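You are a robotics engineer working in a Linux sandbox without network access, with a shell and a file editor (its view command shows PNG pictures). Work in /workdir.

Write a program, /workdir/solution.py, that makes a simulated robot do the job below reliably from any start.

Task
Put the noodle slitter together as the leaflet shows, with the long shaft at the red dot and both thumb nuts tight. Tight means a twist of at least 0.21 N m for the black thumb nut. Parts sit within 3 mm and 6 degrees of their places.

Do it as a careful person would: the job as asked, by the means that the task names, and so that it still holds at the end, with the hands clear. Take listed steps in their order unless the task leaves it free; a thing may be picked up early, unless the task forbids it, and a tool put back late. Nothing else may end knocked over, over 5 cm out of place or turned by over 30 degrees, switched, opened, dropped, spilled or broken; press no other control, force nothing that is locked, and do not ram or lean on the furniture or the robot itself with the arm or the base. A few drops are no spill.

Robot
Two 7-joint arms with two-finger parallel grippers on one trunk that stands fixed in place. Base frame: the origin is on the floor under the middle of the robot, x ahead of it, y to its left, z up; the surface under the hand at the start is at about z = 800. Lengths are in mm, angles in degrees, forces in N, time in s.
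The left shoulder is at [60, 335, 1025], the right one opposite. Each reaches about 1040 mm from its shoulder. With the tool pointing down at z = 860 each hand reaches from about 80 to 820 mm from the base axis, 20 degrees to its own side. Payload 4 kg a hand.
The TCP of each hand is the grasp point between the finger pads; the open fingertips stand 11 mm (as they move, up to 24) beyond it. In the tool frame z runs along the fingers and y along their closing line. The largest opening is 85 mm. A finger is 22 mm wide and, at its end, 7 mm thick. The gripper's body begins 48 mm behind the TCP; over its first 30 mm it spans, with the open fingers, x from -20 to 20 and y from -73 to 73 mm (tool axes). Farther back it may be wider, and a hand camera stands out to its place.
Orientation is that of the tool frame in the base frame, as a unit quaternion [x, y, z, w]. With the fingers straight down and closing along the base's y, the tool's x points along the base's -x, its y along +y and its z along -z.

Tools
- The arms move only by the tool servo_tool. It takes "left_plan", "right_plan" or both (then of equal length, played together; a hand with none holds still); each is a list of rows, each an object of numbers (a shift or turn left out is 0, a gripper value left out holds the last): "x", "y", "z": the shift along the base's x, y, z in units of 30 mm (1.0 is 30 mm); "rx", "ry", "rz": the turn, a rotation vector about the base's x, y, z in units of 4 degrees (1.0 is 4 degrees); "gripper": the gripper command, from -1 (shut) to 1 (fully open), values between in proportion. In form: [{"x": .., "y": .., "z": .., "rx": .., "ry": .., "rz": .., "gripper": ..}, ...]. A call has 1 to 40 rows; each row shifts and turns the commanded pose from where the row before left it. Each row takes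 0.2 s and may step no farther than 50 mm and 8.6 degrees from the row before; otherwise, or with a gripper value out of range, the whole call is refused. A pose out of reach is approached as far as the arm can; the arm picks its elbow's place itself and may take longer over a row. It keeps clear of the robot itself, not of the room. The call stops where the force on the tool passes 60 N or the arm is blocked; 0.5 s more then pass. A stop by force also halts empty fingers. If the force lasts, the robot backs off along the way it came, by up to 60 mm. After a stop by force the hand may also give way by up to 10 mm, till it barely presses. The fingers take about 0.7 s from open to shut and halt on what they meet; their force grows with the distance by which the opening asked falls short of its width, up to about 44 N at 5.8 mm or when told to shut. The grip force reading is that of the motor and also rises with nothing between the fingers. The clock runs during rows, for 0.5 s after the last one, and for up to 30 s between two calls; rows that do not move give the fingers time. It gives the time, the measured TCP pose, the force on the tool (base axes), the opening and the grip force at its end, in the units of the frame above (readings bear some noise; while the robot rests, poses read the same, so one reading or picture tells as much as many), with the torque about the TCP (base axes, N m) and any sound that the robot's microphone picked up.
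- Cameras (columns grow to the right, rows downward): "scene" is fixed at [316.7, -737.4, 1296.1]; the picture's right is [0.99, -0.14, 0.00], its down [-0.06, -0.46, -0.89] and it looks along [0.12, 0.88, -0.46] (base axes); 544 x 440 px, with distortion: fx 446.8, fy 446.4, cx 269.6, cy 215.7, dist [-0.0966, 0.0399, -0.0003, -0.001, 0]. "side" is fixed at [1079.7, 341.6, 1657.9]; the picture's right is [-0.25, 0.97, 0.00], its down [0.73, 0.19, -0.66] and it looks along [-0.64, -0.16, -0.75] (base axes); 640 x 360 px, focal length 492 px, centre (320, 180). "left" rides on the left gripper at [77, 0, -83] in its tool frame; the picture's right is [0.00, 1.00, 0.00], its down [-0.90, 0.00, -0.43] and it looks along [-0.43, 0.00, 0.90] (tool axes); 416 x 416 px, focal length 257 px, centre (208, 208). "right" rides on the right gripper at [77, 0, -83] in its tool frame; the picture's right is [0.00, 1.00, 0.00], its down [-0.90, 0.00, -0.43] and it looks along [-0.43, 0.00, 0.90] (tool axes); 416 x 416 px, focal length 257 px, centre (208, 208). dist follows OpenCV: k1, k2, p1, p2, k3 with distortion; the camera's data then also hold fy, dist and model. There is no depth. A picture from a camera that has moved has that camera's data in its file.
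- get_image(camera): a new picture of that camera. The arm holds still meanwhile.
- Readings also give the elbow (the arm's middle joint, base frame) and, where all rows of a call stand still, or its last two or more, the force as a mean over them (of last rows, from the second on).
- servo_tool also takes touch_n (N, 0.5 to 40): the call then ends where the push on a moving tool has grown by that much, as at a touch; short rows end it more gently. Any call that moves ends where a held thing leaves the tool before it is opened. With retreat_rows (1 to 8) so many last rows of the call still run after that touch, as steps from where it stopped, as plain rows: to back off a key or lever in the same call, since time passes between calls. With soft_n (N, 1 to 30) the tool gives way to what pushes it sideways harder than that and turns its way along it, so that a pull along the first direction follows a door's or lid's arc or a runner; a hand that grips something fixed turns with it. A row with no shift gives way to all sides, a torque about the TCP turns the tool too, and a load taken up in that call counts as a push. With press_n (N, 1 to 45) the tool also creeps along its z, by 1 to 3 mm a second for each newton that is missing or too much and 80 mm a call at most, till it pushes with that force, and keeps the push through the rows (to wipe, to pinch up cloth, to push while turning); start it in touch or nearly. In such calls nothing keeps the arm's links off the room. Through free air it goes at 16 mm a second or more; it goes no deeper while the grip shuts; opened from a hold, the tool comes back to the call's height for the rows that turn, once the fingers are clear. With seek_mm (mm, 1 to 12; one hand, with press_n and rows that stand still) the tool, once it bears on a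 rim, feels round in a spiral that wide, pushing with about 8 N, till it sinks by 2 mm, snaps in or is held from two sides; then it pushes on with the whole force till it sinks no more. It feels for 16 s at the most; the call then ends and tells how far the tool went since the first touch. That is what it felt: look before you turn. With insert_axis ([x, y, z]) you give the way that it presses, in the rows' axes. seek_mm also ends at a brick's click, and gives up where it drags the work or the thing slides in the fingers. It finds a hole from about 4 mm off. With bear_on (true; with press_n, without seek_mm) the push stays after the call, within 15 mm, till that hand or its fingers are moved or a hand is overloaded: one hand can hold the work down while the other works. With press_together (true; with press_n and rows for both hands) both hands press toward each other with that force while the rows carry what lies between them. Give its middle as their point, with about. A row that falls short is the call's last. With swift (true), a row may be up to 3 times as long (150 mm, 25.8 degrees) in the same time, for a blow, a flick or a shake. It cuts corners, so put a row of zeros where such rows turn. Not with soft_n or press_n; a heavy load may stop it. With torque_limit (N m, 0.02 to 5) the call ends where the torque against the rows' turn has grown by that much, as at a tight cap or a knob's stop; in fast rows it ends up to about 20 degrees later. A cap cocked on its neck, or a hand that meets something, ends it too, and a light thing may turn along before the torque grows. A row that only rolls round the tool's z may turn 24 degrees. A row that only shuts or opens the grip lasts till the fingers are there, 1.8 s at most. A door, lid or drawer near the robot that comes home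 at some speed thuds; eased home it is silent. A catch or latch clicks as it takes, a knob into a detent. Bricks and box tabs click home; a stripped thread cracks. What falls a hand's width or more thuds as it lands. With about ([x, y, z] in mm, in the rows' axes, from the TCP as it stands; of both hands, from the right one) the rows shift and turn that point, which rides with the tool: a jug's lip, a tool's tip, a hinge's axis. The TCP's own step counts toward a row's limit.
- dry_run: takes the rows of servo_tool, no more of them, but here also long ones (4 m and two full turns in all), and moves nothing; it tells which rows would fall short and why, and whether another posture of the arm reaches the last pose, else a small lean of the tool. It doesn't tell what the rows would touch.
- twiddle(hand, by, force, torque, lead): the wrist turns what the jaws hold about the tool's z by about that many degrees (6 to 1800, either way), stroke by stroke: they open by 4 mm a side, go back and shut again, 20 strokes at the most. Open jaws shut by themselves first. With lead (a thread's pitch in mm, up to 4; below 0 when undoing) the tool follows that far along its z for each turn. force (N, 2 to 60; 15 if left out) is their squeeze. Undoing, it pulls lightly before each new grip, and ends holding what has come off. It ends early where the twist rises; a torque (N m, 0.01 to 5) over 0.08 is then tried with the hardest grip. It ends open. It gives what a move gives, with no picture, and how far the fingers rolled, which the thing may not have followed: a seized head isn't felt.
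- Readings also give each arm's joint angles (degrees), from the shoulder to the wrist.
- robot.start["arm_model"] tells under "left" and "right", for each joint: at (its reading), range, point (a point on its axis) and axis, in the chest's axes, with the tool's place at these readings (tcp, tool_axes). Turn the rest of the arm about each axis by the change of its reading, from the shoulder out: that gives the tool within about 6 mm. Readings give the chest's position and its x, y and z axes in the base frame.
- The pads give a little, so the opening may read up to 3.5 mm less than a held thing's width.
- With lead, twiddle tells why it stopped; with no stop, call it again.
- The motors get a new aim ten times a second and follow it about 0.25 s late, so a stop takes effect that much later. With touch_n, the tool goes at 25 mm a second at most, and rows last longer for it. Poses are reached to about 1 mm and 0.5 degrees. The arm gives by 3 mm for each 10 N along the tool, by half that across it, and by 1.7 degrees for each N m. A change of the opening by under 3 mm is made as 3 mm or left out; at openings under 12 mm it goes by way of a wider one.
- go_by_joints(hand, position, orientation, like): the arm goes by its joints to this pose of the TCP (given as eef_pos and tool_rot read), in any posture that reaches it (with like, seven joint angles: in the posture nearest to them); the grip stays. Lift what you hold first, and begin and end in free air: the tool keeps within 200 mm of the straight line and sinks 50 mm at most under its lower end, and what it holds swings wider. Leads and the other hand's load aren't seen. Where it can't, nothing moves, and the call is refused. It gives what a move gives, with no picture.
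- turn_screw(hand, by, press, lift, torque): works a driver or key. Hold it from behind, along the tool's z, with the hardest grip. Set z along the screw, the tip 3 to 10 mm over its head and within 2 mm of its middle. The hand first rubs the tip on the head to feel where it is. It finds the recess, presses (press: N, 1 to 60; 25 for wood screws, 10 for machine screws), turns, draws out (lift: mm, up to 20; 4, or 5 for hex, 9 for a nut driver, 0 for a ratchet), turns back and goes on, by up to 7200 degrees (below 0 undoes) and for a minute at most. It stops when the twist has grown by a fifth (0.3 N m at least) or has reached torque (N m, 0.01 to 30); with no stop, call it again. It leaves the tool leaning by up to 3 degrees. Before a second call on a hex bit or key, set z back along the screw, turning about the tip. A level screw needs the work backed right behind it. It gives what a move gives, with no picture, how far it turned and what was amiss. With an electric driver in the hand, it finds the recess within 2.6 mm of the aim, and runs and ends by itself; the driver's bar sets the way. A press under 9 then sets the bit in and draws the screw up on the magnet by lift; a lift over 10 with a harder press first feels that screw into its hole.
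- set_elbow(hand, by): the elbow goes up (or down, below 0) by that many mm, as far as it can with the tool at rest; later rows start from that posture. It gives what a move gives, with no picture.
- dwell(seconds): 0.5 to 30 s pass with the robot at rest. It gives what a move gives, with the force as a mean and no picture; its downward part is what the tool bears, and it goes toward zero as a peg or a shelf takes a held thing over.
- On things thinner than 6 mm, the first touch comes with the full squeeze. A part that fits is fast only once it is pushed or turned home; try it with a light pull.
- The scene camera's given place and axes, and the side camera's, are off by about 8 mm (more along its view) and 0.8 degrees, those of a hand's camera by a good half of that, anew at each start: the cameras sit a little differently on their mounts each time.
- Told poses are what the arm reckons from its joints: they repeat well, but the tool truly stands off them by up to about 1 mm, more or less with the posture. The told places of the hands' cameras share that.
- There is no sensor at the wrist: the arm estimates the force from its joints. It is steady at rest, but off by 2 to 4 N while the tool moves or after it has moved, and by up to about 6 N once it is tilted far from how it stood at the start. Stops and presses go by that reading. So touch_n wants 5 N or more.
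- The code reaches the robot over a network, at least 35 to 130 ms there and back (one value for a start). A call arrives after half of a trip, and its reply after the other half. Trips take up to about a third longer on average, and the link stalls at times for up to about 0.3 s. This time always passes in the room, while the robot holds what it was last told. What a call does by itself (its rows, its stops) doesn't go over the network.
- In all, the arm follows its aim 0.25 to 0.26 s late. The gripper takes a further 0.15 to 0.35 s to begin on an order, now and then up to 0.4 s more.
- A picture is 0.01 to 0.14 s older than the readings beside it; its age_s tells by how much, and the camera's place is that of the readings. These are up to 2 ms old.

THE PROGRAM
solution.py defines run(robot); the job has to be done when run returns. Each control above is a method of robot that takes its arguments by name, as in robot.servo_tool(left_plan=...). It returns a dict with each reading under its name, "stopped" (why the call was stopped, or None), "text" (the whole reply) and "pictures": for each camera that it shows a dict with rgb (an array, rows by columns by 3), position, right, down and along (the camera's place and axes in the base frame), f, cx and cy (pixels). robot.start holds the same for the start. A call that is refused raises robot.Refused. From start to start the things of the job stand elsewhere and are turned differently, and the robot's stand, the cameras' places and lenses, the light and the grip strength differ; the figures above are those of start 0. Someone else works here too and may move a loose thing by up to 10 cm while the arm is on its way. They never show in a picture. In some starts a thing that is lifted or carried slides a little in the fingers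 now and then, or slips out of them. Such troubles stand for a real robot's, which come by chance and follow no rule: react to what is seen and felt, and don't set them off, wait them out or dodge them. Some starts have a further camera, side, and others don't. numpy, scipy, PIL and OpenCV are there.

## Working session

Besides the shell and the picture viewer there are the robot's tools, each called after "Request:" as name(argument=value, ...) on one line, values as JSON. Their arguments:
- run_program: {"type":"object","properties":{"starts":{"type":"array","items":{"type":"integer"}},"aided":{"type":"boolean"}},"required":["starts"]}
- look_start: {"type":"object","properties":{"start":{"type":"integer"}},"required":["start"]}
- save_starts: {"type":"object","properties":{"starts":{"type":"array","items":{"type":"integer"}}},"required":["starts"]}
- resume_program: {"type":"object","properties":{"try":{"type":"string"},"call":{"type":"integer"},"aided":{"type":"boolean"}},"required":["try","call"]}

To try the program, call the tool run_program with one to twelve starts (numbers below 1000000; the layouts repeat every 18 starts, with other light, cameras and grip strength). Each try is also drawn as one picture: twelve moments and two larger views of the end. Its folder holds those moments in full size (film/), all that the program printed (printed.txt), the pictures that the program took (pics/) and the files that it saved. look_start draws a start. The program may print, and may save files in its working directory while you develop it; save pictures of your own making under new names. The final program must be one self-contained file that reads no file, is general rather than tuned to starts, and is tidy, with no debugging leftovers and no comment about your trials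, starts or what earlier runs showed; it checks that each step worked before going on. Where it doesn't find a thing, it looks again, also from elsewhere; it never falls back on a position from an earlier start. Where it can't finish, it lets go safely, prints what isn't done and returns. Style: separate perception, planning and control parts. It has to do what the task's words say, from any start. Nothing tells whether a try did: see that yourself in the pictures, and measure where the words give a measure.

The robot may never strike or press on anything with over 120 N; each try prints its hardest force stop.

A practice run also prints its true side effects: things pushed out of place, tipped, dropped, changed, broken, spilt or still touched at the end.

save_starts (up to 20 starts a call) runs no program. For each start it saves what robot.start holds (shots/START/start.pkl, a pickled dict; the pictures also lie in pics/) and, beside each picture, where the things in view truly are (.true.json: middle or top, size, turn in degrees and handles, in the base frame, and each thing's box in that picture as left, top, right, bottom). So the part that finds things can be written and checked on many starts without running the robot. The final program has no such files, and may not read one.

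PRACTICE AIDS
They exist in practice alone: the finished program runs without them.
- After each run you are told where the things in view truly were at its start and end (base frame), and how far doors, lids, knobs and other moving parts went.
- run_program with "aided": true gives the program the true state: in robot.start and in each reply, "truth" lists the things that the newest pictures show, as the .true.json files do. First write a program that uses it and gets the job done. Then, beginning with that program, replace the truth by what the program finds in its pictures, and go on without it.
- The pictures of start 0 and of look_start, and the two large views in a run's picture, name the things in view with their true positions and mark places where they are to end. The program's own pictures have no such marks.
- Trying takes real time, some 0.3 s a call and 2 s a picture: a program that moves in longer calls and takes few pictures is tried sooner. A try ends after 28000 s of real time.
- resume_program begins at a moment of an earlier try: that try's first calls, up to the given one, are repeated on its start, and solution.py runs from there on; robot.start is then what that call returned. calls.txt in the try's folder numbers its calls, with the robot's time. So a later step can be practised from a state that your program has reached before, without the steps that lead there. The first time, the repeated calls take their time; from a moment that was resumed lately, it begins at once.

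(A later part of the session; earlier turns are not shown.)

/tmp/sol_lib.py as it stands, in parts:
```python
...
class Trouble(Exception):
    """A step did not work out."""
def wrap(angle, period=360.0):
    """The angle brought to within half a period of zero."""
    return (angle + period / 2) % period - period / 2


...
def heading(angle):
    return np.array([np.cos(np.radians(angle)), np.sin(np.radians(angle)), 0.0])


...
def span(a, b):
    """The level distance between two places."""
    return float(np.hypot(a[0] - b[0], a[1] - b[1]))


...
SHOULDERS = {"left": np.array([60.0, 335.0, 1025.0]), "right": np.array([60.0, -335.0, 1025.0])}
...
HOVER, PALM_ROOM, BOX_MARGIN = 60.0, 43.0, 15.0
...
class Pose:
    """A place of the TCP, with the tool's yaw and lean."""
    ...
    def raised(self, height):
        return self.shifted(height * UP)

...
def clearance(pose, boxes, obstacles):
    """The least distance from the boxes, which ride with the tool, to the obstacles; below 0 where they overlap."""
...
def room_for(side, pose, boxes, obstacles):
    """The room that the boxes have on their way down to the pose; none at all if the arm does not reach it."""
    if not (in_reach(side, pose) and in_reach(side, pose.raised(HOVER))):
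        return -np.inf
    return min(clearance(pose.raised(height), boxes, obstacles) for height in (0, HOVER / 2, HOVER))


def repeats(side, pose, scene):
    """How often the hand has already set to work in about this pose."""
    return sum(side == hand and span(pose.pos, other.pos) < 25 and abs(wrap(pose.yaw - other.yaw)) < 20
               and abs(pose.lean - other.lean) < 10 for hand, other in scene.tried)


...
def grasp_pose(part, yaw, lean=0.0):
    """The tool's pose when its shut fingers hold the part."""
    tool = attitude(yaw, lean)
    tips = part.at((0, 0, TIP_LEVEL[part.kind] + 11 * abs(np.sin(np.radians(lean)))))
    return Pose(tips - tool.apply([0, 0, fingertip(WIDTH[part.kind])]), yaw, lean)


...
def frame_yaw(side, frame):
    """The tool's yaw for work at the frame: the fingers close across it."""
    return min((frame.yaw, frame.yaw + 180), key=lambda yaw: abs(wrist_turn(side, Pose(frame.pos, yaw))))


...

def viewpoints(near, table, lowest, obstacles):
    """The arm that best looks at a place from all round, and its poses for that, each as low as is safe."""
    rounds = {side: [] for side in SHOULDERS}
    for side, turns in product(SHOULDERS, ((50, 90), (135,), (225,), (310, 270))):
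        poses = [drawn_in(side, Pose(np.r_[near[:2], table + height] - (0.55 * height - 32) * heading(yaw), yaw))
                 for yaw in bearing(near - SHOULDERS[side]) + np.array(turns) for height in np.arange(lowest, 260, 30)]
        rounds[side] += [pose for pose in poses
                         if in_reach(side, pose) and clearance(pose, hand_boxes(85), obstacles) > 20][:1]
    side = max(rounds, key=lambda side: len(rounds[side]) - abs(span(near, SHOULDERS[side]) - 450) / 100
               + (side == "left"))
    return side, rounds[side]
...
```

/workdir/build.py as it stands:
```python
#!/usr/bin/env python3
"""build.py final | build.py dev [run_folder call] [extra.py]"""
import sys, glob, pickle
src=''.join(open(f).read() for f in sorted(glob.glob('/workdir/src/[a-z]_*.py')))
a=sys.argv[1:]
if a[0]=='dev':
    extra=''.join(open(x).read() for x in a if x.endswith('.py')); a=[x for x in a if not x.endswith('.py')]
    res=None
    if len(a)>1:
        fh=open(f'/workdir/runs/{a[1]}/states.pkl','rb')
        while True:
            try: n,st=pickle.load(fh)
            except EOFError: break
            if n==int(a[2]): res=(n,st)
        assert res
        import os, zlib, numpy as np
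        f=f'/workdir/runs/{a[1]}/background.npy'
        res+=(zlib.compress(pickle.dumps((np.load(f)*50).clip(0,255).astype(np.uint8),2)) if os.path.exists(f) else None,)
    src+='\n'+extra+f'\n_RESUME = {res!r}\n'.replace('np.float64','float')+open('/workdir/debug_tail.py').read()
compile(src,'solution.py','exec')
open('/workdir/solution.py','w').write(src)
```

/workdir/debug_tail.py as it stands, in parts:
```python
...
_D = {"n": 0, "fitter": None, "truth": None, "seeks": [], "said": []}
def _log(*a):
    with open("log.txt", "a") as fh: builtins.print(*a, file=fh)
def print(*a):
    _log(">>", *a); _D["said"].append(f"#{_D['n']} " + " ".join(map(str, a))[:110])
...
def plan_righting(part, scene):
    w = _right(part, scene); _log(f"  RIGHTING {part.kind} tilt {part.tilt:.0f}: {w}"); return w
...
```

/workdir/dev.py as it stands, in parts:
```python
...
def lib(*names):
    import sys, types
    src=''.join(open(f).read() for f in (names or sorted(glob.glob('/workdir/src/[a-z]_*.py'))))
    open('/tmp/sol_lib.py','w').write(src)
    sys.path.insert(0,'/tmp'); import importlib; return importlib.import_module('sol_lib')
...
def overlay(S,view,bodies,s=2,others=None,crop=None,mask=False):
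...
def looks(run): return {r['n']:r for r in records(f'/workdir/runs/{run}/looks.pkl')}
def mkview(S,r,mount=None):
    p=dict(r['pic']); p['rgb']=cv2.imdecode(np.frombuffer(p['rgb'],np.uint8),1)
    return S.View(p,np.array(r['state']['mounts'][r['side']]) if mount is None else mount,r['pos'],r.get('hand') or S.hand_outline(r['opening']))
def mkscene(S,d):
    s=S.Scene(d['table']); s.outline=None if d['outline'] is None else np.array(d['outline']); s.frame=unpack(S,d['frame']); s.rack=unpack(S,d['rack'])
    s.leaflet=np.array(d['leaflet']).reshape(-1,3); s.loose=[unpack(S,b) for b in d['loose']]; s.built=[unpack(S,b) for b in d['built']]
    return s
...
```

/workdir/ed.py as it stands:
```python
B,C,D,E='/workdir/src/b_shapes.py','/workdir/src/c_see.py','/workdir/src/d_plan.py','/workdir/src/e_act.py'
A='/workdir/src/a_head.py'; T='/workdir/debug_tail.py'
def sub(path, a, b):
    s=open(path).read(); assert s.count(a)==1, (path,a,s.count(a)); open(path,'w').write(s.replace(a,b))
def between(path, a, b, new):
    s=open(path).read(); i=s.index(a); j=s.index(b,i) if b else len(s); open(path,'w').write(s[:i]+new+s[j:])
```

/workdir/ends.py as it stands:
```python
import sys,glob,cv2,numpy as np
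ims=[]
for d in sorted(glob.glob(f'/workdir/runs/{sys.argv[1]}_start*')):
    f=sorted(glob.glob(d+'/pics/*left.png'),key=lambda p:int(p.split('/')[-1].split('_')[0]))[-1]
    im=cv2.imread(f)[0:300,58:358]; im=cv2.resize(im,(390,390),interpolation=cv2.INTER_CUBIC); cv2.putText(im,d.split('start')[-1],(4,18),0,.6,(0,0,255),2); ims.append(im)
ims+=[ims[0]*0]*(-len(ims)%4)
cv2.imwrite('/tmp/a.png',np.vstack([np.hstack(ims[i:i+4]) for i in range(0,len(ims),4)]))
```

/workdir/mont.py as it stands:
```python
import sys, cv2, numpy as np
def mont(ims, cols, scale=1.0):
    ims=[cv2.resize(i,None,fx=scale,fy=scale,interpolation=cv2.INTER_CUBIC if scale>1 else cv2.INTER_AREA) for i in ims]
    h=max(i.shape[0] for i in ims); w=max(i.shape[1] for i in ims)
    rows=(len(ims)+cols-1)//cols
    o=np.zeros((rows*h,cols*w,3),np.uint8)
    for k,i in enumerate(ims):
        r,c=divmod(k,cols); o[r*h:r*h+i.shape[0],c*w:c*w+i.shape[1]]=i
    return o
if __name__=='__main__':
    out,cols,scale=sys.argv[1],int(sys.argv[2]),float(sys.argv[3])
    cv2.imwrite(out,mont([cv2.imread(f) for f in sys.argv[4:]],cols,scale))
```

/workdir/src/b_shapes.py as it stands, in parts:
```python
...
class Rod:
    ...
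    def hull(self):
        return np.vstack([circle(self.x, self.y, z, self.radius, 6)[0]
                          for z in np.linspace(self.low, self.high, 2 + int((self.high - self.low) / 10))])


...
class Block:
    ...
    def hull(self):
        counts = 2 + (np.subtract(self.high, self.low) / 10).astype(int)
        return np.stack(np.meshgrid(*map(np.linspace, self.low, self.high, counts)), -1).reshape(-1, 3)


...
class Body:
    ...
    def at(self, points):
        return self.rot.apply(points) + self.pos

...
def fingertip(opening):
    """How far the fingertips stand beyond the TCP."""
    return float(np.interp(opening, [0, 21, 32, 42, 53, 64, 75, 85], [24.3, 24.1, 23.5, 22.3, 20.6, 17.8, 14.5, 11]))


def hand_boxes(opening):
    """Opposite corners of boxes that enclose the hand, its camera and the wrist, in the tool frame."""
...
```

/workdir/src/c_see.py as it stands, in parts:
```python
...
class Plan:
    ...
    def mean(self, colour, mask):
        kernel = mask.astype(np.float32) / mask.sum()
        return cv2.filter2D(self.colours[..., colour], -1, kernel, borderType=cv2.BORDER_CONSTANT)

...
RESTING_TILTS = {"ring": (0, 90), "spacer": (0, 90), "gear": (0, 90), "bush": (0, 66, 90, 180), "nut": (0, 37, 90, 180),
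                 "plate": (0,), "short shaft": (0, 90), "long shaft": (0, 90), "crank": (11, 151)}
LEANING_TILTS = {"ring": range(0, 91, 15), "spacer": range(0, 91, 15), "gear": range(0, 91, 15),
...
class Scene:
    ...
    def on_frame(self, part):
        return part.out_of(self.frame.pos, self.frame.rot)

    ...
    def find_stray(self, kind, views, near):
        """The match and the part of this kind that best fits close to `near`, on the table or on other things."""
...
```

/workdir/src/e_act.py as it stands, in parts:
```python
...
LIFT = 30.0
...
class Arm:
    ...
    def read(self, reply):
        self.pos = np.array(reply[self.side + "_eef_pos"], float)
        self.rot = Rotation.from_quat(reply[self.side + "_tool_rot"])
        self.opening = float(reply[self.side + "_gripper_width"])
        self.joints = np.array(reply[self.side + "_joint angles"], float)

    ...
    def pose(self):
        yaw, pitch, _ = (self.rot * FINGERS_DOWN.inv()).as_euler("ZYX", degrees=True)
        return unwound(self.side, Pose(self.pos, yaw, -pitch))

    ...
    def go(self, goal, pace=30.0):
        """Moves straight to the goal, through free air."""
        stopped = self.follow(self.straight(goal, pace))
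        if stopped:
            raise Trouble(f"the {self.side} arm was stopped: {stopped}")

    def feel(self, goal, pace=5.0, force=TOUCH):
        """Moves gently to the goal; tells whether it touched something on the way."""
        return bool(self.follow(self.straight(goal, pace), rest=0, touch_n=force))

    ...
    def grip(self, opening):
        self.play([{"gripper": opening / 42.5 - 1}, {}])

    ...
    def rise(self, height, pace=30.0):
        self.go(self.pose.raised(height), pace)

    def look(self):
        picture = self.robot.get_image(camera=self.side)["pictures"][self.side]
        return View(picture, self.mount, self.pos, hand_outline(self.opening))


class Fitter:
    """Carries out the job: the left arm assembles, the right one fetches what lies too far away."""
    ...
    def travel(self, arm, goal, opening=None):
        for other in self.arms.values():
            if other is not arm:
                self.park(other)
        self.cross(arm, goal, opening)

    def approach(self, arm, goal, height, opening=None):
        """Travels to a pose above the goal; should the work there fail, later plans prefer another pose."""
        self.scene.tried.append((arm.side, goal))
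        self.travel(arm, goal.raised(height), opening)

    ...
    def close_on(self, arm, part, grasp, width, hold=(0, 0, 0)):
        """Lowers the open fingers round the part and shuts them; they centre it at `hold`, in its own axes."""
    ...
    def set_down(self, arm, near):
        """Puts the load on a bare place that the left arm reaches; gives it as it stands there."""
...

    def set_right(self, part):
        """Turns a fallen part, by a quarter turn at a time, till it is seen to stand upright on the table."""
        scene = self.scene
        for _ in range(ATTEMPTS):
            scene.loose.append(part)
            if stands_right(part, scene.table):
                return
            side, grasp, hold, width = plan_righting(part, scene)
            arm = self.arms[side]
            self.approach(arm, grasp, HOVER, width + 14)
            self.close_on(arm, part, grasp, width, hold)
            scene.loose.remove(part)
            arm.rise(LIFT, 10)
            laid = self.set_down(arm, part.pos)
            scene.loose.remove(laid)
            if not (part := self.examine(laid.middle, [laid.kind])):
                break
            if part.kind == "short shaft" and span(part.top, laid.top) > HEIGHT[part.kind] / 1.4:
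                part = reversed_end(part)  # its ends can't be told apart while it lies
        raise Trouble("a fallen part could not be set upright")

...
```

View /tmp/a.png

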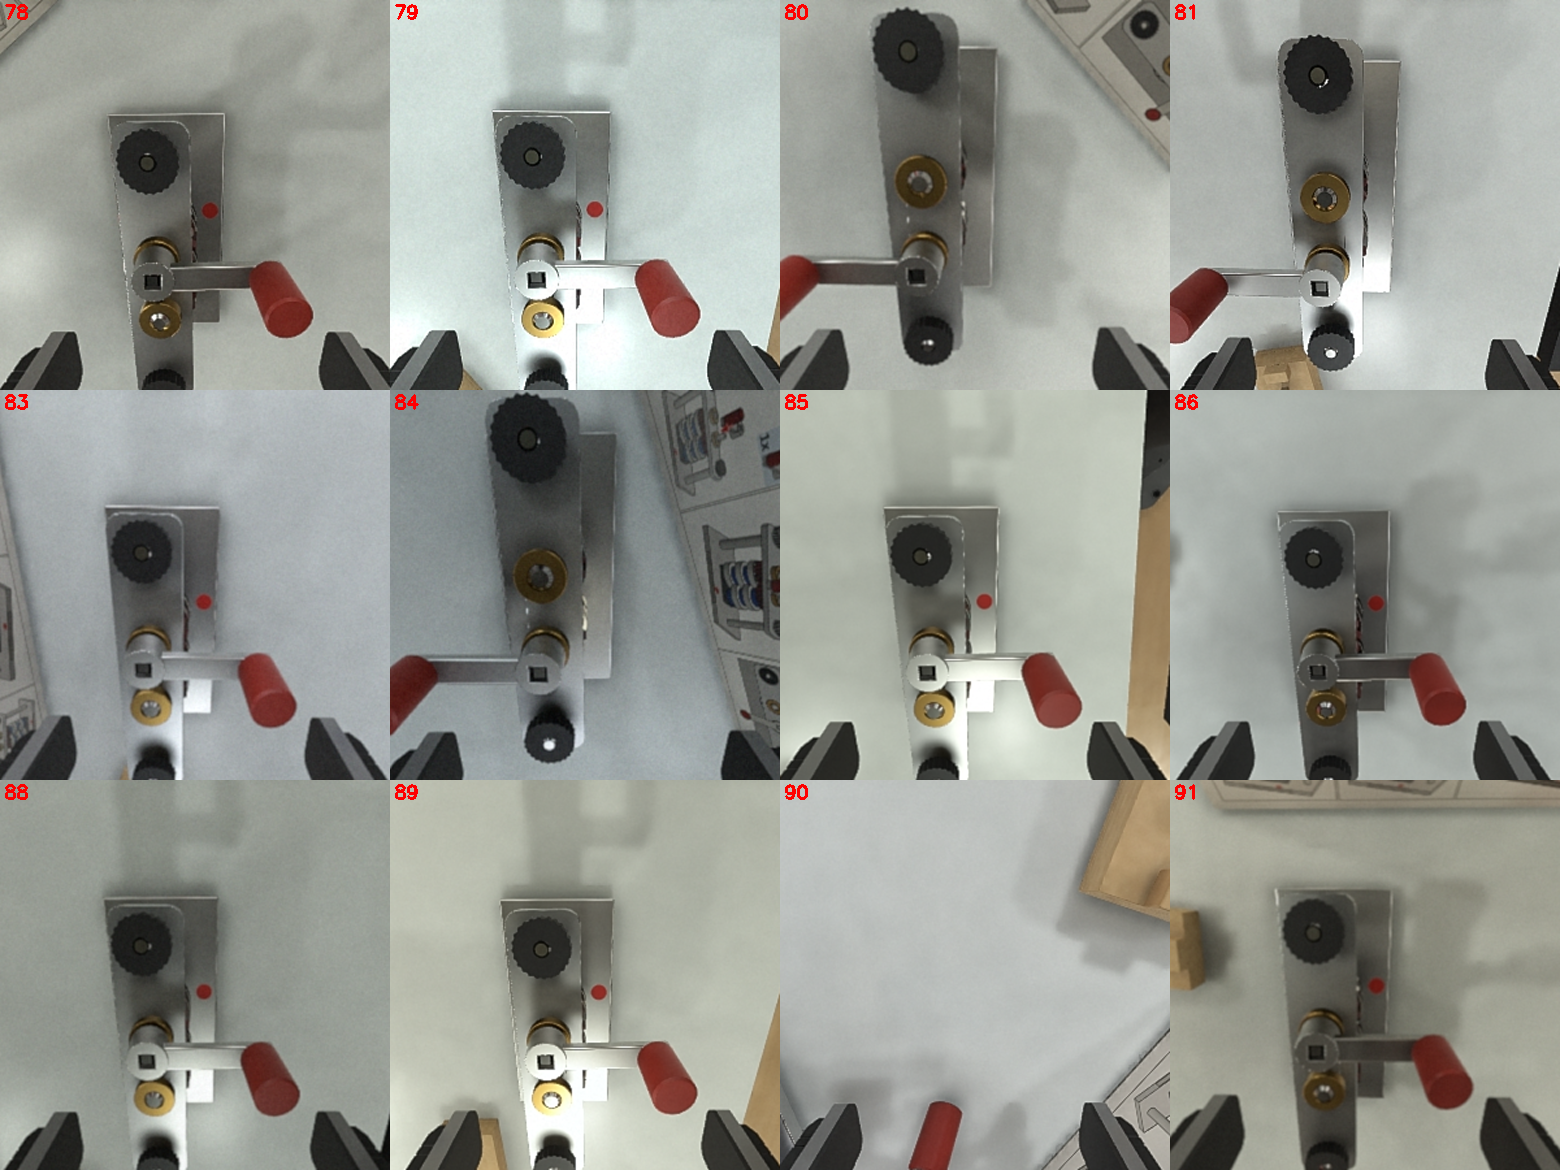

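```bash
cd /workdir && cat x_torque.py; ls -la x_torque.py; grep -lE "TORQ|undo" runs/*/log.txt runs/*/printed.txt | head; ls runs | head -80 | tr '\n' ' '; echo; grep -E "== call|stock" runs/029_start83/log.txt | tail -8; cat runs/029_start83/printed.txt | tail -30 | cut -c1-250; sed -n 490,497p runs/029_start83/calls.txt | cut -c1-300
```

```text
def _assemble(self):
    arm, scene = self.arm, self.scene
    fr = scene.frame
    pose = Pose(fr.at((0, -85, 38)), fr.yaw + 90, 30)
    print("clear", clearance(pose, hand_boxes(85), scene.obstacles()), in_reach("left", pose))
    self.travel(arm, pose, 85); arm.look()
    yaw = frame_yaw("left", fr)
    nut = scene.on_frame(self.steps[17])
    g = grasp_pose(nut, yaw + 60)
    self.travel(arm, g.raised(30), 46); arm.feel(g); arm.grip(0)
    for k in range(45):
        r = arm.read(arm.robot.servo_tool(left_plan=[{"rz": -0.25 if k < 12 else -0.75}, {}, {}]))
        print(k, round(arm.pose.yaw - g.yaw, 1), r["left_wrist_torque"], r["left_ft_force"], r["stopped"], [l for l in r["text"].split("\n") if "sound" in l.lower() or "heard" in l.lower()])
    print(r["text"])
    arm.grip(46); arm.go(g.raised(50)); arm.look()
Fitter.assemble = _assemble
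-rw-r--r-- 1 agent agent 858 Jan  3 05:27 x_torque.py
002_start0 003_start0 004_start0 005_start5 006_start12 006_start5 006_start7 007_start12 007_start14 007_start17 007_start3 007_start5 007_start7 008_start0 008_start3 009_start0 010_start3 011_start3 012_start3 013_start18 013_start19 013_start20 013_start21 013_start22 013_start23 013_start24 013_start25 014_start21 015_start26 015_start27 015_start28 015_start29 015_start30 015_start31 015_start32 015_start33 016_start34 016_start35 016_start36 017_start37 017_start38 017_start39 018_start40 018_start41 018_start42 019_start43 019_start44 019_start45 019_start46 019_start47 019_start48 019_start49 019_start50 020_start49 021_start50 022_start49 023_start51 023_start52 023_start53 023_start54 023_start55 023_start56 023_start57 023_start58 024_start53 025_start53 026_start59 026_start60 026_start61 026_start62 026_start63 026_start64 026_start65 026_start66 026_start67 026_start69 027_start24 027_start34 027_start49 027_start60 
== call 322 t=648.5 step 12 build gear
== call 339 t=675.1 step 13 build gear
== call 356 t=704.0 step 14 build plate
== call 403 t=770.1 step 15 build bush
== call 442 t=843.1 step 16 build bush
== call 473 t=902.4 step 17 build nut
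== call 499 t=1120.1 step 18 build nut
== call 525 t=1339.9 step 19 build crank
#178 Trouble with the ring: the ring is not where it was
#547 The slitter is assembled.
END calls 547 t 1382.3 pecks [14, 14, 14, 's15', 17, 18] untwists 2
490 986.2 s twiddle
491 1058.8 s twiddle
492 1110.6 s twiddle
493 1112.4 s servo_tool
494 1113.9 s servo_tool
495 1115.5 s servo_tool
496 1116.8 s servo_tool
497 1118.0 s servo_tool
```

```bash
cd /workdir && for r in 009_start0 010_start3 011_start3 012_start3 014_start21; do echo "--- $r"; grep -c "" runs/$r/printed.txt; done; grep -l "rz\": -0.25" runs/*/solution.py; for f in $(grep -l "rz\": -0.25" runs/*/solution.py); do head -50 $(dirname $f)/printed.txt | cut -c1-120; done
```

```text
--- 009_start0
33
--- 010_start3
93
--- 011_start3
57
--- 012_start3
72
--- 014_start21
13
runs/012_start3/solution.py
clear 32.60366434124508 True
  #379 servo_tool {'touch_n': 8.0} pos [446.2, 165.7, 941.1] F [0.5, 1.2, 3.1] T [-0.08, 0.09, 0.02] w 46.4 stop=
  #380 grip 0 -> 30.0 pos [445.6 165.1 940.7] F [-1.  -2.3 -0.5]
0 -0.7 [0.2, -0.08, 0.02] [-1.3, -1.7, -0.6] None []
1 -1.6 [0.07, 0.03, 0.26] [-1.2, -1.4, -0.8] None []
2 -2.7 [-0.08, 0.21, 0.24] [0.0, -3.2, -1.4] None []
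3 -3.7 [0.01, 0.09, 0.03] [-0.7, -3.3, -0.8] None []
4 -4.7 [0.13, 0.01, 0.03] [0.1, -3.0, -0.3] None []
5 -5.8 [-0.21, 0.29, 0.07] [0.0, -3.2, -0.5] None []
6 -6.9 [0.17, -0.01, 0.11] [-0.7, -3.3, 0.1] None []
7 -7.8 [-0.02, 0.17, 0.23] [0.0, -2.9, 0.6] None []
8 -9.0 [-0.36, 0.18, -0.02] [-1.4, -3.0, 0.2] None []
9 -10.1 [0.02, 0.04, 0.17] [-0.8, -2.9, -0.1] None []
10 -10.9 [-0.29, 0.23, -0.03] [-1.4, -2.5, -0.1] None []
11 -11.9 [-0.08, 0.27, 0.21] [-0.5, -3.7, -0.5] None []
12 -14.5 [-0.35, 0.55, 0.15] [-0.4, -2.3, 0.5] None []
13 -17.6 [-0.25, 0.17, 0.36] [-2.3, -2.2, 0.9] None []
14 -20.4 [0.14, -0.16, 0.34] [-1.7, -3.6, 1.9] None []
15 -23.3 [-0.15, -0.04, 0.37] [-1.0, -3.1, 2.1] None []
16 -26.1 [-0.02, 0.56, 0.52] [-0.7, -3.3, 1.6] None []
17 -29.4 [-0.16, 0.1, 0.62] [-0.9, -2.8, 0.0] None []
18 -32.4 [-0.01, 0.31, 0.32] [-2.5, -2.4, 2.3] None []
19 -35.5 [-0.16, 0.14, 0.47] [-1.0, -2.4, 0.4] None []
20 -38.4 [-0.06, 0.32, 0.38] [-1.9, -1.4, 2.9] None []
21 -41.5 [-0.01, 0.09, 0.45] [-2.0, -1.7, -0.5] None []
22 -44.7 [0.03, 0.04, 0.34] [-1.9, -1.9, 0.5] None []
23 -47.5 [-0.1, 0.33, 0.23] [-2.7, -0.5, 1.9] None []
24 -51.1 [0.13, -0.04, 0.07] [-1.9, -2.1, -0.3] None []
25 -53.7 [0.09, 0.02, 0.17] [-2.7, -1.6, -0.4] None []
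26 -56.4 [-0.04, 0.48, 0.29] [-2.6, -0.3, 1.7] None []
27 -59.1 [0.09, 0.32, 0.45] [-3.5, -1.2, 0.6] None []
28 -62.3 [-0.15, 0.0, 0.5] [-2.8, -2.0, -0.9] None []
29 -65.1 [-0.26, 0.17, 0.32] [-1.1, 2.5, -0.7] None []
30 -68.5 [-0.17, 0.08, 0.3] [-4.5, 0.9, 2.4] None []
31 -71.5 [0.08, 0.37, 0.25] [-0.9, -1.1, -1.4] None []
32 -74.7 [-0.2, -0.02, 0.21] [-3.6, 1.0, 0.2] None []
33 -77.7 [0.01, 0.09, 0.14] [-0.8, 1.9, -0.2] None []
34 -81.0 [0.04, 0.2, 0.14] [-2.6, 0.4, 0.4] None []
35 -83.8 [-0.12, -0.34, 0.09] [-3.6, 0.2, 0.9] None []
36 -86.3 [-0.02, 0.14, 0.22] [0.6, 0.9, 0.5] None []
37 -89.2 [-0.15, -0.06, 0.66] [-1.0, 0.1, 0.9] None []
38 -92.3 [-0.06, -0.11, 0.53] [0.0, -1.1, -1.4] None []
39 -95.5 [-0.04, -0.11, 0.56] [-0.6, 0.8, 1.1] None []
40 -98.5 [-0.21, -0.05, 0.31] [2.9, -0.4, -0.3] None []
41 -101.7 [0.04, -0.08, 0.14] [1.1, -1.0, -1.2] None []
42 -104.6 [0.0, 0.09, 0.39] [-0.6, 1.2, 0.9] None []
43 -107.9 [-0.31, -0.2, 0.1] [0.3, -0.5, 0.3] None []
44 -110.7 [0.09, 0.17, 0.22] [0.3, 0.4, -0.1] None []
clock: 1104.7
left_eef_pos: [446.6, 165.9, 940.6]
```

```bash
cd /workdir && mkdir -p old && cp -r src old/src_029 && python3 - <<'E'
from ed import *
sub(C,'"crank": (11, 151)}','"crank": (11, -151)}')
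sub(D,'''def viewpoints(near''','''def plan_nudge(crank, scene):
    """The arm, and the ends of the stroke with which its shut fingers roll an upturned crank onto its side."""
    obstacles, boxes, rated = scene.obstacles(but=crank), hand_boxes(0), []
    middle = np.r_[crank.at((48, 0, 15))[:2], crank.hull()[:, 2].min() + 27 + fingertip(0)]
    for side, way, turn in product(SHOULDERS, (90, -90), range(0, 360, 90)):
        start, end = (Pose(middle + reach * heading(crank.yaw + way), crank.yaw + turn) for reach in (-28, 15))
        room = min(room_for(side, pose, boxes, obstacles) for pose in (start, end))
        if room > 1:
            beyond = clearance(end.raised(-25), boxes, obstacles)
            rated.append((min(room, 15) + min(beyond, 80) / 8 - 10 * repeats(side, start, scene), side, start, end))
    if not rated:
        raise Trouble("there is no room to roll the crank over")
    return max(rated, key=lambda entry: entry[0])[1:]


def viewpoints(near''')
sub(E,'''            side, grasp, hold, width = plan_righting(part, scene)
            arm = self.arms[side]
            self.approach(arm, grasp, HOVER, width + 14)
            self.close_on(arm, part, grasp, width, hold)
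            scene.loose.remove(part)
            arm.rise(LIFT, 10)
            laid = self.set_down(arm, part.pos)
''','''            laid = self.roll_over(part) if part.kind == "crank" and part.tilt > 130 else self.turn_up(part)
''')
sub(E,'''    def set_right(self, part):''','''    def turn_up(self, part):
        """Takes a fallen part and puts it down as upright as can be; gives it as it was let go."""
        side, grasp, hold, width = plan_righting(part, self.scene)
        arm = self.arms[side]
        self.approach(arm, grasp, HOVER, width + 14)
        self.close_on(arm, part, grasp, width, hold)
        self.scene.loose.remove(part)
        arm.rise(LIFT, 10)
        return self.set_down(arm, part.pos)

    def roll_over(self, crank):
        """Nudges an upturned crank onto its side, and gives it; it stays about where it is."""
        side, start, end = plan_nudge(crank, self.scene)
        arm = self.arms[side]
        self.approach(arm, start, HOVER, 0)
        if not arm.feel(start):
            arm.feel(end)
        arm.rise(HOVER)
        return crank

    def set_right(self, part):''')
E
python3 - <<'E'
from dev import *
S=lib(); L=looks('029_start90')
ims=[]
for ns,near in (([802,804,806,808],[620,270,806]),([811,813,815,817],None)):
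    sc=mkscene(S,L[ns[0]]['state']); V=[mkview(S,L[n]) for n in ns]
    s,b=sc.find_stray('crank',V,np.array(near if near else b.middle,float))
    print(s,b.middle,b.tilt,b.yaw, b.hull()[:,2].min()-sc.table)
    ims+=[overlay(S,v,[b],2,crop=(b.at((30,0,20)),170)) for v in V]
sc.loose.append(b)
print(S.plan_nudge(b,sc), sc.frame.pos)
cv2.imwrite('/tmp/b.png',np.vstack([np.hstack(ims[:4]),np.hstack(ims[4:])]))
E
```

```text
0.6902356146874316 [646.35 205.03 815.05] 151.0 110.93318724171796 0.0
0.5936495330784801 [640.32 203.52 815.05] 151.00000000000003 105.94388630632699 0.0
('left', Pose(pos=array([601.34, 238.06, 851.39]), yaw=195.943886306327, lean=0.0), Pose(pos=array([642.68, 249.88, 851.39]), yaw=195.943886306327, lean=0.0)) [541.19 164.73 800.09]
```

View /tmp/b.png

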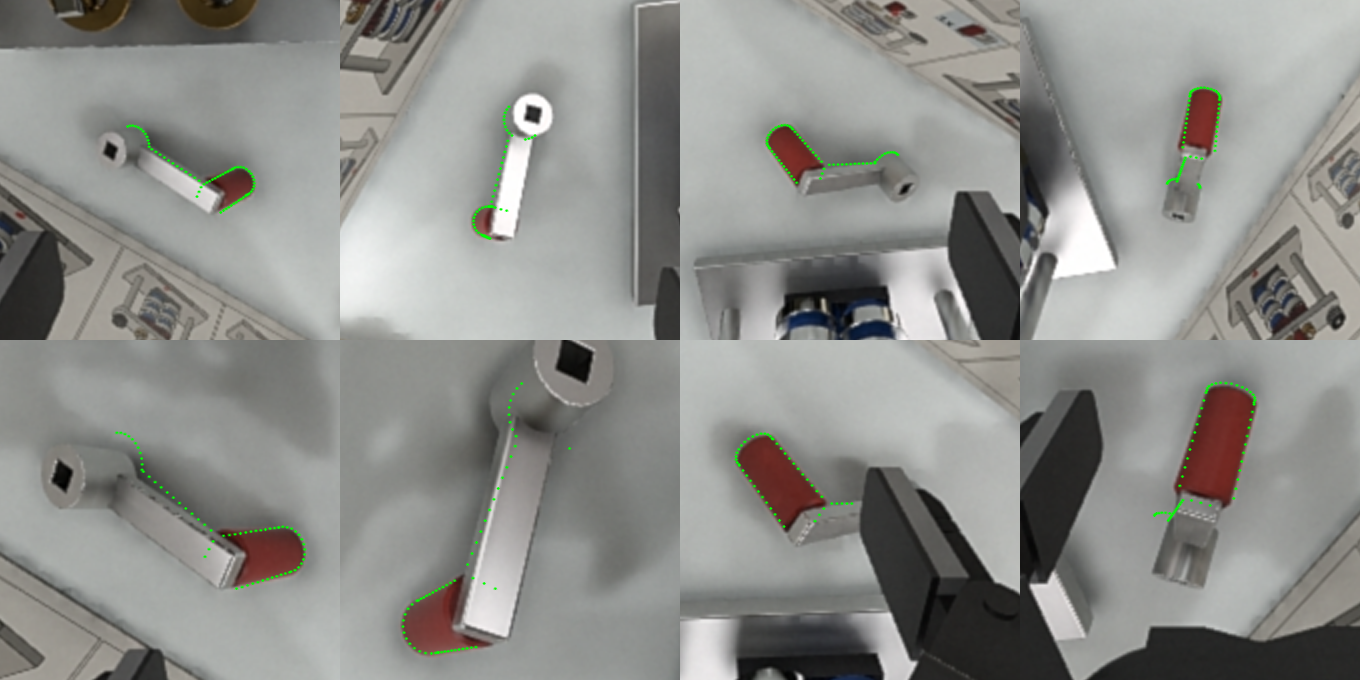

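```bash
cd /workdir && python3 - <<'E'
from ed import *
sub(D,'for reach in (-28, 15))','for reach in (-32, 15))')
E
python3 build.py dev 029_start90 776
```

```text
(no output)
```

Request:
resume_program(try="029_start90", call=776)

```text
start 90: the program ran to its end; ended at 2662 s after 203 calls; force stops 0; side effects: none; picture: runs/030_start90/film.png
truly, at the start (base frame, mm): slitter frame middle [541.0, 163.0, 865.0], turned -45.0 degrees; short shaft middle [582.0, 546.0, 861.0], turned -71.0 degrees; long shaft middle [598.0, 498.0, 871.0], turned -71.0 degrees; steel slitting ring middle [489.0, 529.0, 806.0], turned 142.0 degrees; blue spacer middle [708.0, -89.0, 806.0], turned 47.0 degrees; steel slitting ring middle [368.0, 583.0, 806.0], turned 44.0 degrees; blue spacer middle [391.0, 139.0, 806.0], turned 16.0 degrees; steel slitting ring middle [313.0, 341.0, 806.0], turned -176.0 degrees; blue spacer middle [522.0, -183.0, 806.0], turned -134.0 degrees; steel slitting ring middle [394.0, 57.0, 806.0], turned 100.0 degrees; blue spacer middle [339.0, -236.0, 806.0], turned 144.0 degrees; steel slitting ring middle [560.0, 628.0, 806.0], turned 157.0 degrees; blue spacer middle [317.0, 178.0, 806.0], turned 18.0 degrees; red gear middle [362.0, -84.0, 806.0], turned -10.0 degrees; red gear middle [406.0, -276.0, 806.0], turned -110.0 degrees; bearing plate middle [542.0, -47.0, 805.0], turned 92.0 degrees
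truly, at the end (base frame, mm): slitter frame middle [541.0, 163.0, 865.0], turned -45.0 degrees; short shaft middle [527.0, 178.0, 869.0], turned -85.0 degrees; long shaft middle [555.0, 149.0, 879.0], turned -135.0 degrees; steel slitting ring middle [527.0, 178.0, 856.0], turned 62.0 degrees; blue spacer middle [527.0, 178.0, 869.0], turned 47.0 degrees; steel slitting ring middle [555.0, 149.0, 869.0], turned -46.0 degrees; blue spacer middle [555.0, 149.0, 832.0], turned -4.0 degrees; steel slitting ring middle [556.0, 149.0, 844.0], turned 141.0 degrees; blue spacer middle [555.0, 149.0, 881.0], turned -150.0 degrees; steel slitting ring middle [527.0, 178.0, 832.0], turned 98.0 degrees; blue spacer middle [555.0, 149.0, 857.0], turned 155.0 degrees; steel slitting ring middle [527.0, 178.0, 881.0], turned 35.0 degrees; blue spacer middle [527.0, 178.0, 844.0], turned -3.0 degrees; red gear middle [527.0, 178.0, 893.0], turned 10.0 degrees; red gear middle [555.0, 149.0, 893.0], turned -91.0 degrees; bearing plate middle [541.0, 164.0, 907.0], turned 134.0 degrees
#776 Trouble with the crank: no crank is in sight
#844 Trouble with the crank: the crank slipped out of the fingers
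#979 The slitter is assembled.
END calls 979 t 2662.4 pecks [] untwists 1
```

```bash
cd /workdir && grep -vE "fit#" runs/030_start90/log.txt | cut -c1-230; python3 ends.py 030
```

```text
== call 776 t=None step 19 build crank
>> Trouble with the crank: no crank is in sight
== call 776 t=None step 19 recover crank
  #777 grip 85 -> 85.3 pos [ 330.3 -479.8 1120.2]
  #778 grip 16 -> 16.0 pos [618.2 441.8 972.4]
  stock table 800.1 (array([542.05, 163.11, 800.09]), -45.3) (array([601.2 , 492.87, 800.09]), -69.6) 0 built 19 lack {'crank': 1}
  PLACES [([622.0, 270.0], 0.83), ([646.0, 204.0], 0.61), ([548.0, 40.0], 0.13), ([652.0, 402.0], 0.11), ([484.0, 94.0], 0.11), ([576.0, 606.0], 0.11)]
STRAY crank 808 [622.0, 270.0, 806.0] views [802, 804, 806, 808] 0.69 [646.49 205.14 815.05] tilt 151 to 111 
STRAY crank 817 [646.0, 205.0, 815.0] views [811, 813, 815, 817] 0.66 [643.87 204.16 815.05] tilt 151 to 109 
  #819 servo_tool {'touch_n': 8.0} pos [599.9, 235.7, 851.6] F [1.1, -2.4, 2.0] Tz -0.04 w 0.0 stop=  
  #820 servo_tool {'touch_n': 8.0} pos [644.2, 250.5, 851.8] F [1.6, -3.8, 1.4] Tz -0.07 w 0.0 stop=  
STRAY crank 829 [644.0, 204.0, 815.0] views [823, 825, 827, 829] 0.73 [667.71 212.8  811.09] tilt 90 to 177 
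STRAY crank 838 [668.0, 213.0, 811.0] views [832, 834, 836, 838] 0.71 [667.58 213.   811.09] tilt 90 to 177 
  RIGHTING crank tilt 90: ('left', Pose(pos=array([638.76, 274.8 , 830.89]), yaw=176.63723215976148, lean=np.float64(-4.0)), (60, 0, 38), 18.4)
  #841 servo_tool {'touch_n': 8.0} pos [639.2, 276.1, 830.8] F [2.0, -3.1, 1.6] Tz 0.03 w 32.0 stop=  
  #842 grip 0 -> 20.1 pos [639.3 276.1 831. ]
  #843 servo_tool {} pos [639.4, 275.7, 860.9] F [1.1, -2.9, 0.6] Tz 0.01 w 0.0 stop=row 4 (left hand): the held thing left the tool  
>> Trouble with the crank: the crank slipped out of the fingers
== call 844 t=2273.7 step 19 recover crank
  #845 grip 85 -> 85.3 pos [ 329.8 -479.3 1120.1]
  #846 grip 16 -> 16.0 pos [639.4 275.7 860.8]
  #859 untwist right load=None [-17.  41. -87.  95.  41.  84.  36.] -> [-28.  12.   0.  75.   0.  92.   1.]
  stock table 800.1 (array([542.1 , 163.15, 800.09]), -45.4) (array([601.  , 493.05, 800.09]), -69.5) 0 built 19 lack {'crank': 1}
  PLACES [([646.0, 276.0], 1.32), ([664.0, 208.0], 0.61), ([548.0, 40.0], 0.12), ([652.0, 402.0], 0.12), ([572.0, 600.0], 0.1), ([490.0, 86.0], 0.1)]
STRAY crank 894 [646.0, 276.0, 806.0] views [888, 890, 892, 894] 0.75 [665.04 213.77 811.09] tilt 90 to 174 
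STRAY crank 903 [665.0, 214.0, 811.0] views [897, 899, 901, 903] 0.68 [664.87 213.71 811.09] tilt 90 to 174 
  RIGHTING crank tilt 90: ('left', Pose(pos=array([635.12, 277.27, 829.33]), yaw=173.842531226668, lean=np.float64(-16.0)), (60, 0, 38), 18.4)
  #906 servo_tool {'touch_n': 8.0} pos [634.9, 277.3, 829.8] F [1.4, -2.0, 1.3] Tz 0.03 w 32.6 stop=  
  #907 grip 0 -> 20.1 pos [634.8 277.2 829.8]
  #910 servo_tool {'touch_n': 6} pos [528.2, 456.2, 829.9] F [2.3, -2.2, 1.4] Tz 0.05 w 20.1 stop=row 27 (left hand): TOUCH  
  release crank at [-156.18  150.63   11.19]
  #912 grip 36 -> 36.0 pos [528.2 456.2 829.9]
  #913 SET DOWN crank [530.13 385.81 811.11] tilt 90 lean -16
STRAY crank 921 [530.0, 386.0, 811.0] views [915, 917, 919, 921] 0.79 [532.74 385.75 811.09] tilt 90 to 152 
STRAY crank 930 [533.0, 386.0, 811.0] views [924, 926, 928, 930] 0.65 [532.23 386.14 811.09] tilt 90 to 152 
  RIGHTING crank tilt 90: ('left', Pose(pos=array([525.96, 457.41, 827.57]), yaw=332.01747638038984, lean=np.float64(36.0)), (60, 0, 38), 18.4)
  #933 servo_tool {'touch_n': 8.0} pos [526.3, 457.3, 827.6] F [2.1, -2.7, 1.8] Tz -0.02 w 32.6 stop=  
  #934 grip 0 -> 20.1 pos [526.1 457.2 827.6]
  #938 servo_tool {'touch_n': 6} pos [477.5, 380.0, 850.5] F [1.9, -3.6, 1.9] Tz -0.13 w 20.1 stop=row 26 (left hand): TOUCH  
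  release crank at [-155.72  150.34    0.85]
  #940 grip 36 -> 36.0 pos [477.4 379.8 850.4]
  #941 SET DOWN crank [539.74 379.77 811.14] tilt 0 lean -54
STRAY crank 949 [540.0, 380.0, 811.0] views [943, 945, 947, 949] 0.77 [542.26 379.02 812.99] tilt 11 to -165 
STRAY crank 958 [542.0, 379.0, 813.0] views [952, 954, 956, 958] 0.71 [541.43 379.   812.99] tilt 11 to -164 
  #962 servo_tool {'touch_n': 8.0} pos [541.7, 378.6, 832.5] F [2.2, -2.3, 2.0] Tz -0.09 w 40.8 stop=  
  #963 grip 0 -> 22.1 pos [541.8 378.7 833.8]
  tip#966 square tip m=0.75 off [-0.55  0.71  0.  ] yaw -41.6
  #968 line_up in 1: err [-0.11 -0.15  0.18] yaw -0.01 lean 11.1
  #969 servo_tool {'touch_n': 6} pos [559.8, 151.8, 966.3] F [0.7, -3.0, 0.5] Tz -0.12 w 22.1 stop=  
  #970 servo_tool {'touch_n': 8.0} pos [559.8, 151.4, 954.4] F [0.0, -3.2, 2.5] Tz -0.09 w 22.1 stop=row 7 (left hand): TOUCH  
  release crank at [ 19.68   0.24 123.47]
  #973 grip 38 -> 38.1 pos [559.8 151.2 954.9]
  #977 grip 85 -> 85.3 pos [ 329.7 -479.7 1120.2]
  #978 grip 85 -> 85.3 pos [ 538.9  130.6 1009. ]
>> The slitter is assembled.
END calls 979 t 2662.4 seeks []
```

View /tmp/a.png

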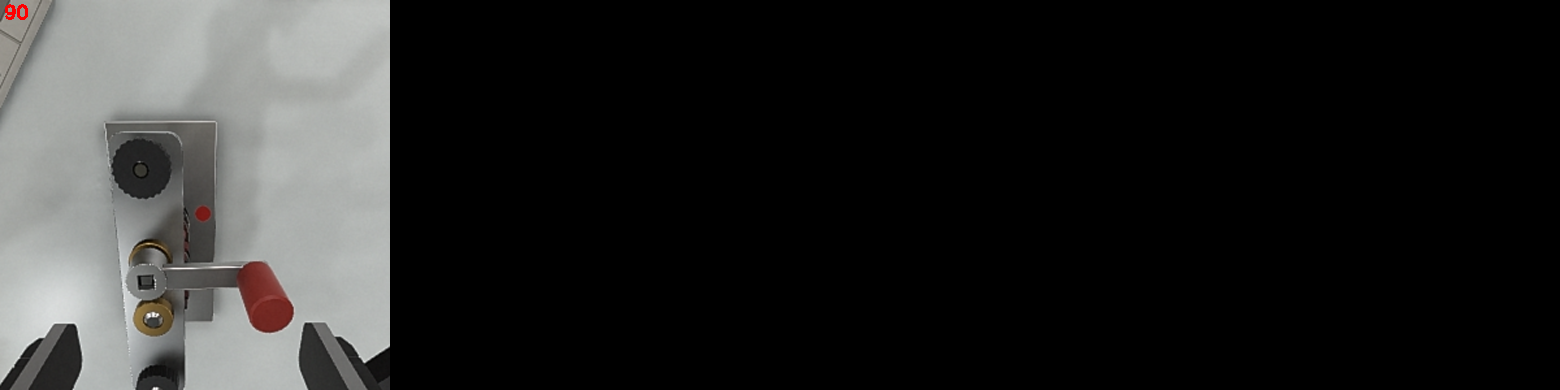

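```bash
cd /workdir && cat > x_torque2.py <<'E'
def _assemble(self):
    arm, scene = self.arm, self.scene
    yaw = frame_yaw("left", scene.frame)
    def nut_truth(nut):
        arm.look()
        T = _D["truth"]
        if isinstance(T, dict): T = T.get("things", [])
        near = [t for t in T if "nut" in t["name"] or "frame" in t["name"]]
        return [(t["name"], t["centre"], t["yaw"]) for t in near if "frame" in t["name"] or span(t["centre"], nut.pos) < 20]
    for index, sign in ((17, 1), (18, -1)):
        nut = scene.on_frame(self.steps[index])
        g = grasp_pose(nut, yaw)
        self.travel(arm, g.raised(30), 46); _log("TQ before", nut_truth(nut)); arm.feel(g); arm.grip(0)
        for k in range(14):
            tz = []
            for j in range(8):
                r = arm.robot.servo_tool(left_plan=[{"rz": sign * 0.125 * (k > 0) + (k == 0) * 0.05 * (-1) ** j}]); arm.read(r)
                tz.append(r["left_wrist_torque"][2])
            _log("TQ", index, sign, round(wrap(arm.pose.yaw - g.yaw), 1), "mean", round(float(np.mean(tz)), 2), tz, r["left_grip_force"], nut_truth(nut))
        arm.grip(46); arm.go(g.raised(30)); _log("TQ after", nut_truth(nut))
Fitter.assemble = _assemble
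E
python3 build.py dev 029_start83 525 x_torque2.py
```

```text
(no output)
```

Request:
resume_program(try="029_start83", call=525, aided=true)

```text
start 83: the program ran to its end; ended at 1540 s after 269 calls; force stops 0; side effects: none; picture: runs/031_start83/film.png
truly, at the start (base frame, mm): slitter frame middle [550.0, 98.0, 865.0], turned -86.0 degrees; short shaft middle [599.0, 425.0, 861.0], turned -106.0 degrees; long shaft middle [585.0, 377.0, 871.0], turned -106.0 degrees; steel slitting ring middle [364.0, 456.0, 806.0], turned -107.0 degrees; blue spacer middle [437.0, 248.0, 806.0], turned 88.0 degrees; steel slitting ring middle [339.0, 228.0, 806.0], turned -83.0 degrees; blue spacer middle [312.0, -100.0, 806.0], turned 120.0 degrees; steel slitting ring middle [449.0, 336.0, 806.0], turned -167.0 degrees; blue spacer middle [550.0, -246.0, 806.0], turned -73.0 degrees; steel slitting ring middle [333.0, 533.0, 806.0], turned -167.0 degrees; blue spacer middle [378.0, -121.0, 806.0], turned 29.0 degrees; steel slitting ring middle [325.0, 367.0, 806.0], turned -79.0 degrees; blue spacer middle [371.0, 45.0, 806.0], turned -116.0 degrees; red gear middle [452.0, -8.0, 806.0], turned -168.0 degrees; red gear middle [614.0, -48.0, 806.0], turned -5.0 degrees; bearing plate middle [537.0, -149.0, 805.0], turned -9.0 degrees
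truly, at the end (base frame, mm): slitter frame middle [550.0, 98.0, 865.0], turned -86.0 degrees; short shaft middle [549.0, 118.0, 869.0], turned 124.0 degrees; long shaft middle [552.0, 78.0, 879.0], turned 168.0 degrees; steel slitting ring middle [552.0, 78.0, 869.0], turned 151.0 degrees; blue spacer middle [549.0, 118.0, 844.0], turned 32.0 degrees; steel slitting ring middle [549.0, 118.0, 832.0], turned -158.0 degrees; blue spacer middle [549.0, 118.0, 869.0], turned 94.0 degrees; steel slitting ring middle [552.0, 78.0, 844.0], turned 113.0 degrees; blue spacer middle [552.0, 78.0, 881.0], turned -99.0 degrees; steel slitting ring middle [549.0, 118.0, 881.0], turned 77.0 degrees; blue spacer middle [552.0, 78.0, 857.0], turned 5.0 degrees; steel slitting ring middle [549.0, 118.0, 856.0], turned -166.0 degrees; blue spacer middle [552.0, 78.0, 832.0], turned -161.0 degrees; red gear middle [549.0, 118.0, 893.0], turned 150.0 degrees; red gear middle [552.0, 78.0, 893.0], turned -63.0 degrees; bearing plate middle [551.0, 98.0, 907.0], turned -86.0 degrees
#794 Not fitted: crank
END calls 794 t 1540.5 pecks [] untwists None
```

```bash
cd /workdir && grep TQ runs/031_start83/log.txt | cut -c1-260
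```

```text
TQ before [('slitter frame', [550.0, 98.0, 865.0], -86.0)]
TQ 17 1 0.1 mean -0.02 [0.03, 0.01, -0.04, -0.08, -0.01, 0.0, -0.05, 0.0] 28.3 [('slitter frame', [550.0, 98.0, 865.0], -86.0)]
TQ 17 1 3.6 mean -0.3 [-0.09, -0.31, -0.25, -0.34, -0.28, -0.39, -0.44, -0.32] 28.8 [('slitter frame', [550.0, 98.0, 865.0], -86.0)]
TQ 17 1 7.5 mean -0.56 [-0.5, -0.59, -0.64, -0.51, -0.58, -0.5, -0.57, -0.56] 28.8 [('slitter frame', [550.0, 98.0, 865.0], -86.0)]
TQ 17 1 11.3 mean -0.41 [-0.45, -0.52, -0.44, -0.42, -0.43, -0.38, -0.29, -0.32] 28.6 [('slitter frame', [550.0, 98.0, 865.0], -86.0)]
TQ 17 1 15.4 mean -0.23 [-0.29, -0.28, -0.29, -0.06, -0.28, -0.37, -0.15, -0.1] 28.7 [('slitter frame', [550.0, 98.0, 865.0], -86.0)]
TQ 17 1 19.5 mean -0.25 [-0.36, -0.17, -0.21, -0.08, -0.32, -0.27, -0.28, -0.27] 28.7 [('slitter frame', [550.0, 98.0, 865.0], -86.0)]
TQ 17 1 23.6 mean -0.21 [-0.16, -0.19, -0.2, -0.3, -0.15, -0.24, -0.3, -0.18] 28.3 [('slitter frame', [550.0, 98.0, 865.0], -86.0)]
TQ 17 1 27.9 mean -0.29 [-0.25, -0.29, -0.31, -0.25, -0.31, -0.31, -0.31, -0.25] 28.9 [('slitter frame', [550.0, 98.0, 865.0], -86.0)]
TQ 17 1 31.9 mean -0.09 [-0.14, -0.13, 0.0, -0.11, -0.16, -0.03, -0.11, -0.07] 28.8 [('slitter frame', [550.0, 98.0, 865.0], -86.0)]
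TQ 17 1 35.7 mean -0.1 [-0.13, -0.13, -0.08, -0.14, -0.15, -0.06, -0.08, -0.05] 28.8 [('slitter frame', [550.0, 98.0, 865.0], -86.0)]
TQ 17 1 39.7 mean -0.03 [-0.05, -0.04, -0.01, 0.0, -0.03, -0.05, -0.05, -0.04] 29.3 [('slitter frame', [550.0, 98.0, 865.0], -86.0)]
TQ 17 1 43.9 mean -0.06 [-0.02, -0.07, -0.07, -0.1, -0.02, -0.05, -0.06, -0.07] 28.5 [('slitter frame', [550.0, 98.0, 865.0], -86.0)]
TQ 17 1 47.9 mean -0.07 [-0.08, -0.09, -0.07, -0.08, -0.14, -0.06, -0.03, -0.03] 29.0 [('slitter frame', [550.0, 98.0, 865.0], -86.0)]
TQ 17 1 51.7 mean -0.1 [-0.08, -0.1, -0.08, -0.09, -0.1, -0.12, -0.12, -0.1] 28.5 [('slitter frame', [550.0, 98.0, 865.0], -86.0)]
TQ after [('slitter frame', [550.0, 98.0, 865.0], -86.0)]
TQ before [('slitter frame', [550.0, 98.0, 865.0], -86.0)]
TQ 18 -1 0.1 mean -0.01 [-0.03, -0.06, -0.01, 0.06, 0.0, -0.01, -0.01, -0.01] 28.9 [('slitter frame', [550.0, 98.0, 865.0], -86.0)]
TQ 18 -1 -3.0 mean 0.34 [0.24, 0.37, 0.36, 0.41, 0.32, 0.33, 0.37, 0.32] 28.7 [('slitter frame', [550.0, 98.0, 865.0], -86.0)]
TQ 18 -1 -7.0 mean 0.36 [0.38, 0.32, 0.41, 0.34, 0.42, 0.36, 0.3, 0.32] 28.7 [('slitter frame', [550.0, 98.0, 865.0], -86.0)]
TQ 18 -1 -11.2 mean 0.31 [0.35, 0.3, 0.27, 0.32, 0.35, 0.36, 0.28, 0.28] 29.2 [('slitter frame', [550.0, 98.0, 865.0], -86.0)]
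TQ 18 -1 -15.3 mean 0.33 [0.31, 0.3, 0.37, 0.37, 0.38, 0.35, 0.31, 0.24] 28.9 [('slitter frame', [550.0, 98.0, 865.0], -86.0)]
TQ 18 -1 -19.5 mean 0.26 [0.32, 0.33, 0.31, 0.21, 0.23, 0.26, 0.24, 0.19] 28.6 [('slitter frame', [550.0, 98.0, 865.0], -86.0)]
TQ 18 -1 -23.4 mean 0.19 [0.19, 0.18, 0.19, 0.19, 0.18, 0.2, 0.23, 0.19] 28.6 [('slitter frame', [550.0, 98.0, 865.0], -86.0)]
TQ 18 -1 -27.6 mean 0.05 [0.07, 0.16, 0.06, 0.12, 0.03, 0.03, 0.0, -0.06] 29.2 [('slitter frame', [550.0, 98.0, 865.0], -86.0)]
TQ 18 -1 -31.6 mean -0.03 [-0.07, -0.13, -0.17, -0.15, -0.08, 0.07, 0.12, 0.14] 28.8 [('slitter frame', [550.0, 98.0, 865.0], -86.0)]
TQ 18 -1 -35.1 mean 0.21 [0.04, 0.09, 0.16, 0.12, 0.29, 0.35, 0.3, 0.35] 28.6 [('slitter frame', [550.0, 98.0, 865.0], -86.0)]
TQ 18 -1 -39.2 mean 0.34 [0.27, 0.32, 0.34, 0.34, 0.35, 0.29, 0.48, 0.33] 29.1 [('slitter frame', [550.0, 98.0, 865.0], -86.0)]
TQ 18 -1 -43.3 mean 0.38 [0.41, 0.38, 0.45, 0.36, 0.44, 0.37, 0.32, 0.34] 28.6 [('slitter frame', [550.0, 98.0, 865.0], -86.0)]
TQ 18 -1 -47.3 mean 0.32 [0.33, 0.32, 0.32, 0.32, 0.31, 0.34, 0.28, 0.31] 28.4 [('slitter frame', [550.0, 98.0, 865.0], -86.0)]
TQ 18 -1 -51.3 mean 0.27 [0.33, 0.25, 0.32, 0.26, 0.23, 0.28, 0.22, 0.25] 29.0 [('slitter frame', [550.0, 98.0, 865.0], -86.0)]
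TQ after [('slitter frame', [550.0, 98.0, 865.0], -86.0)]
```

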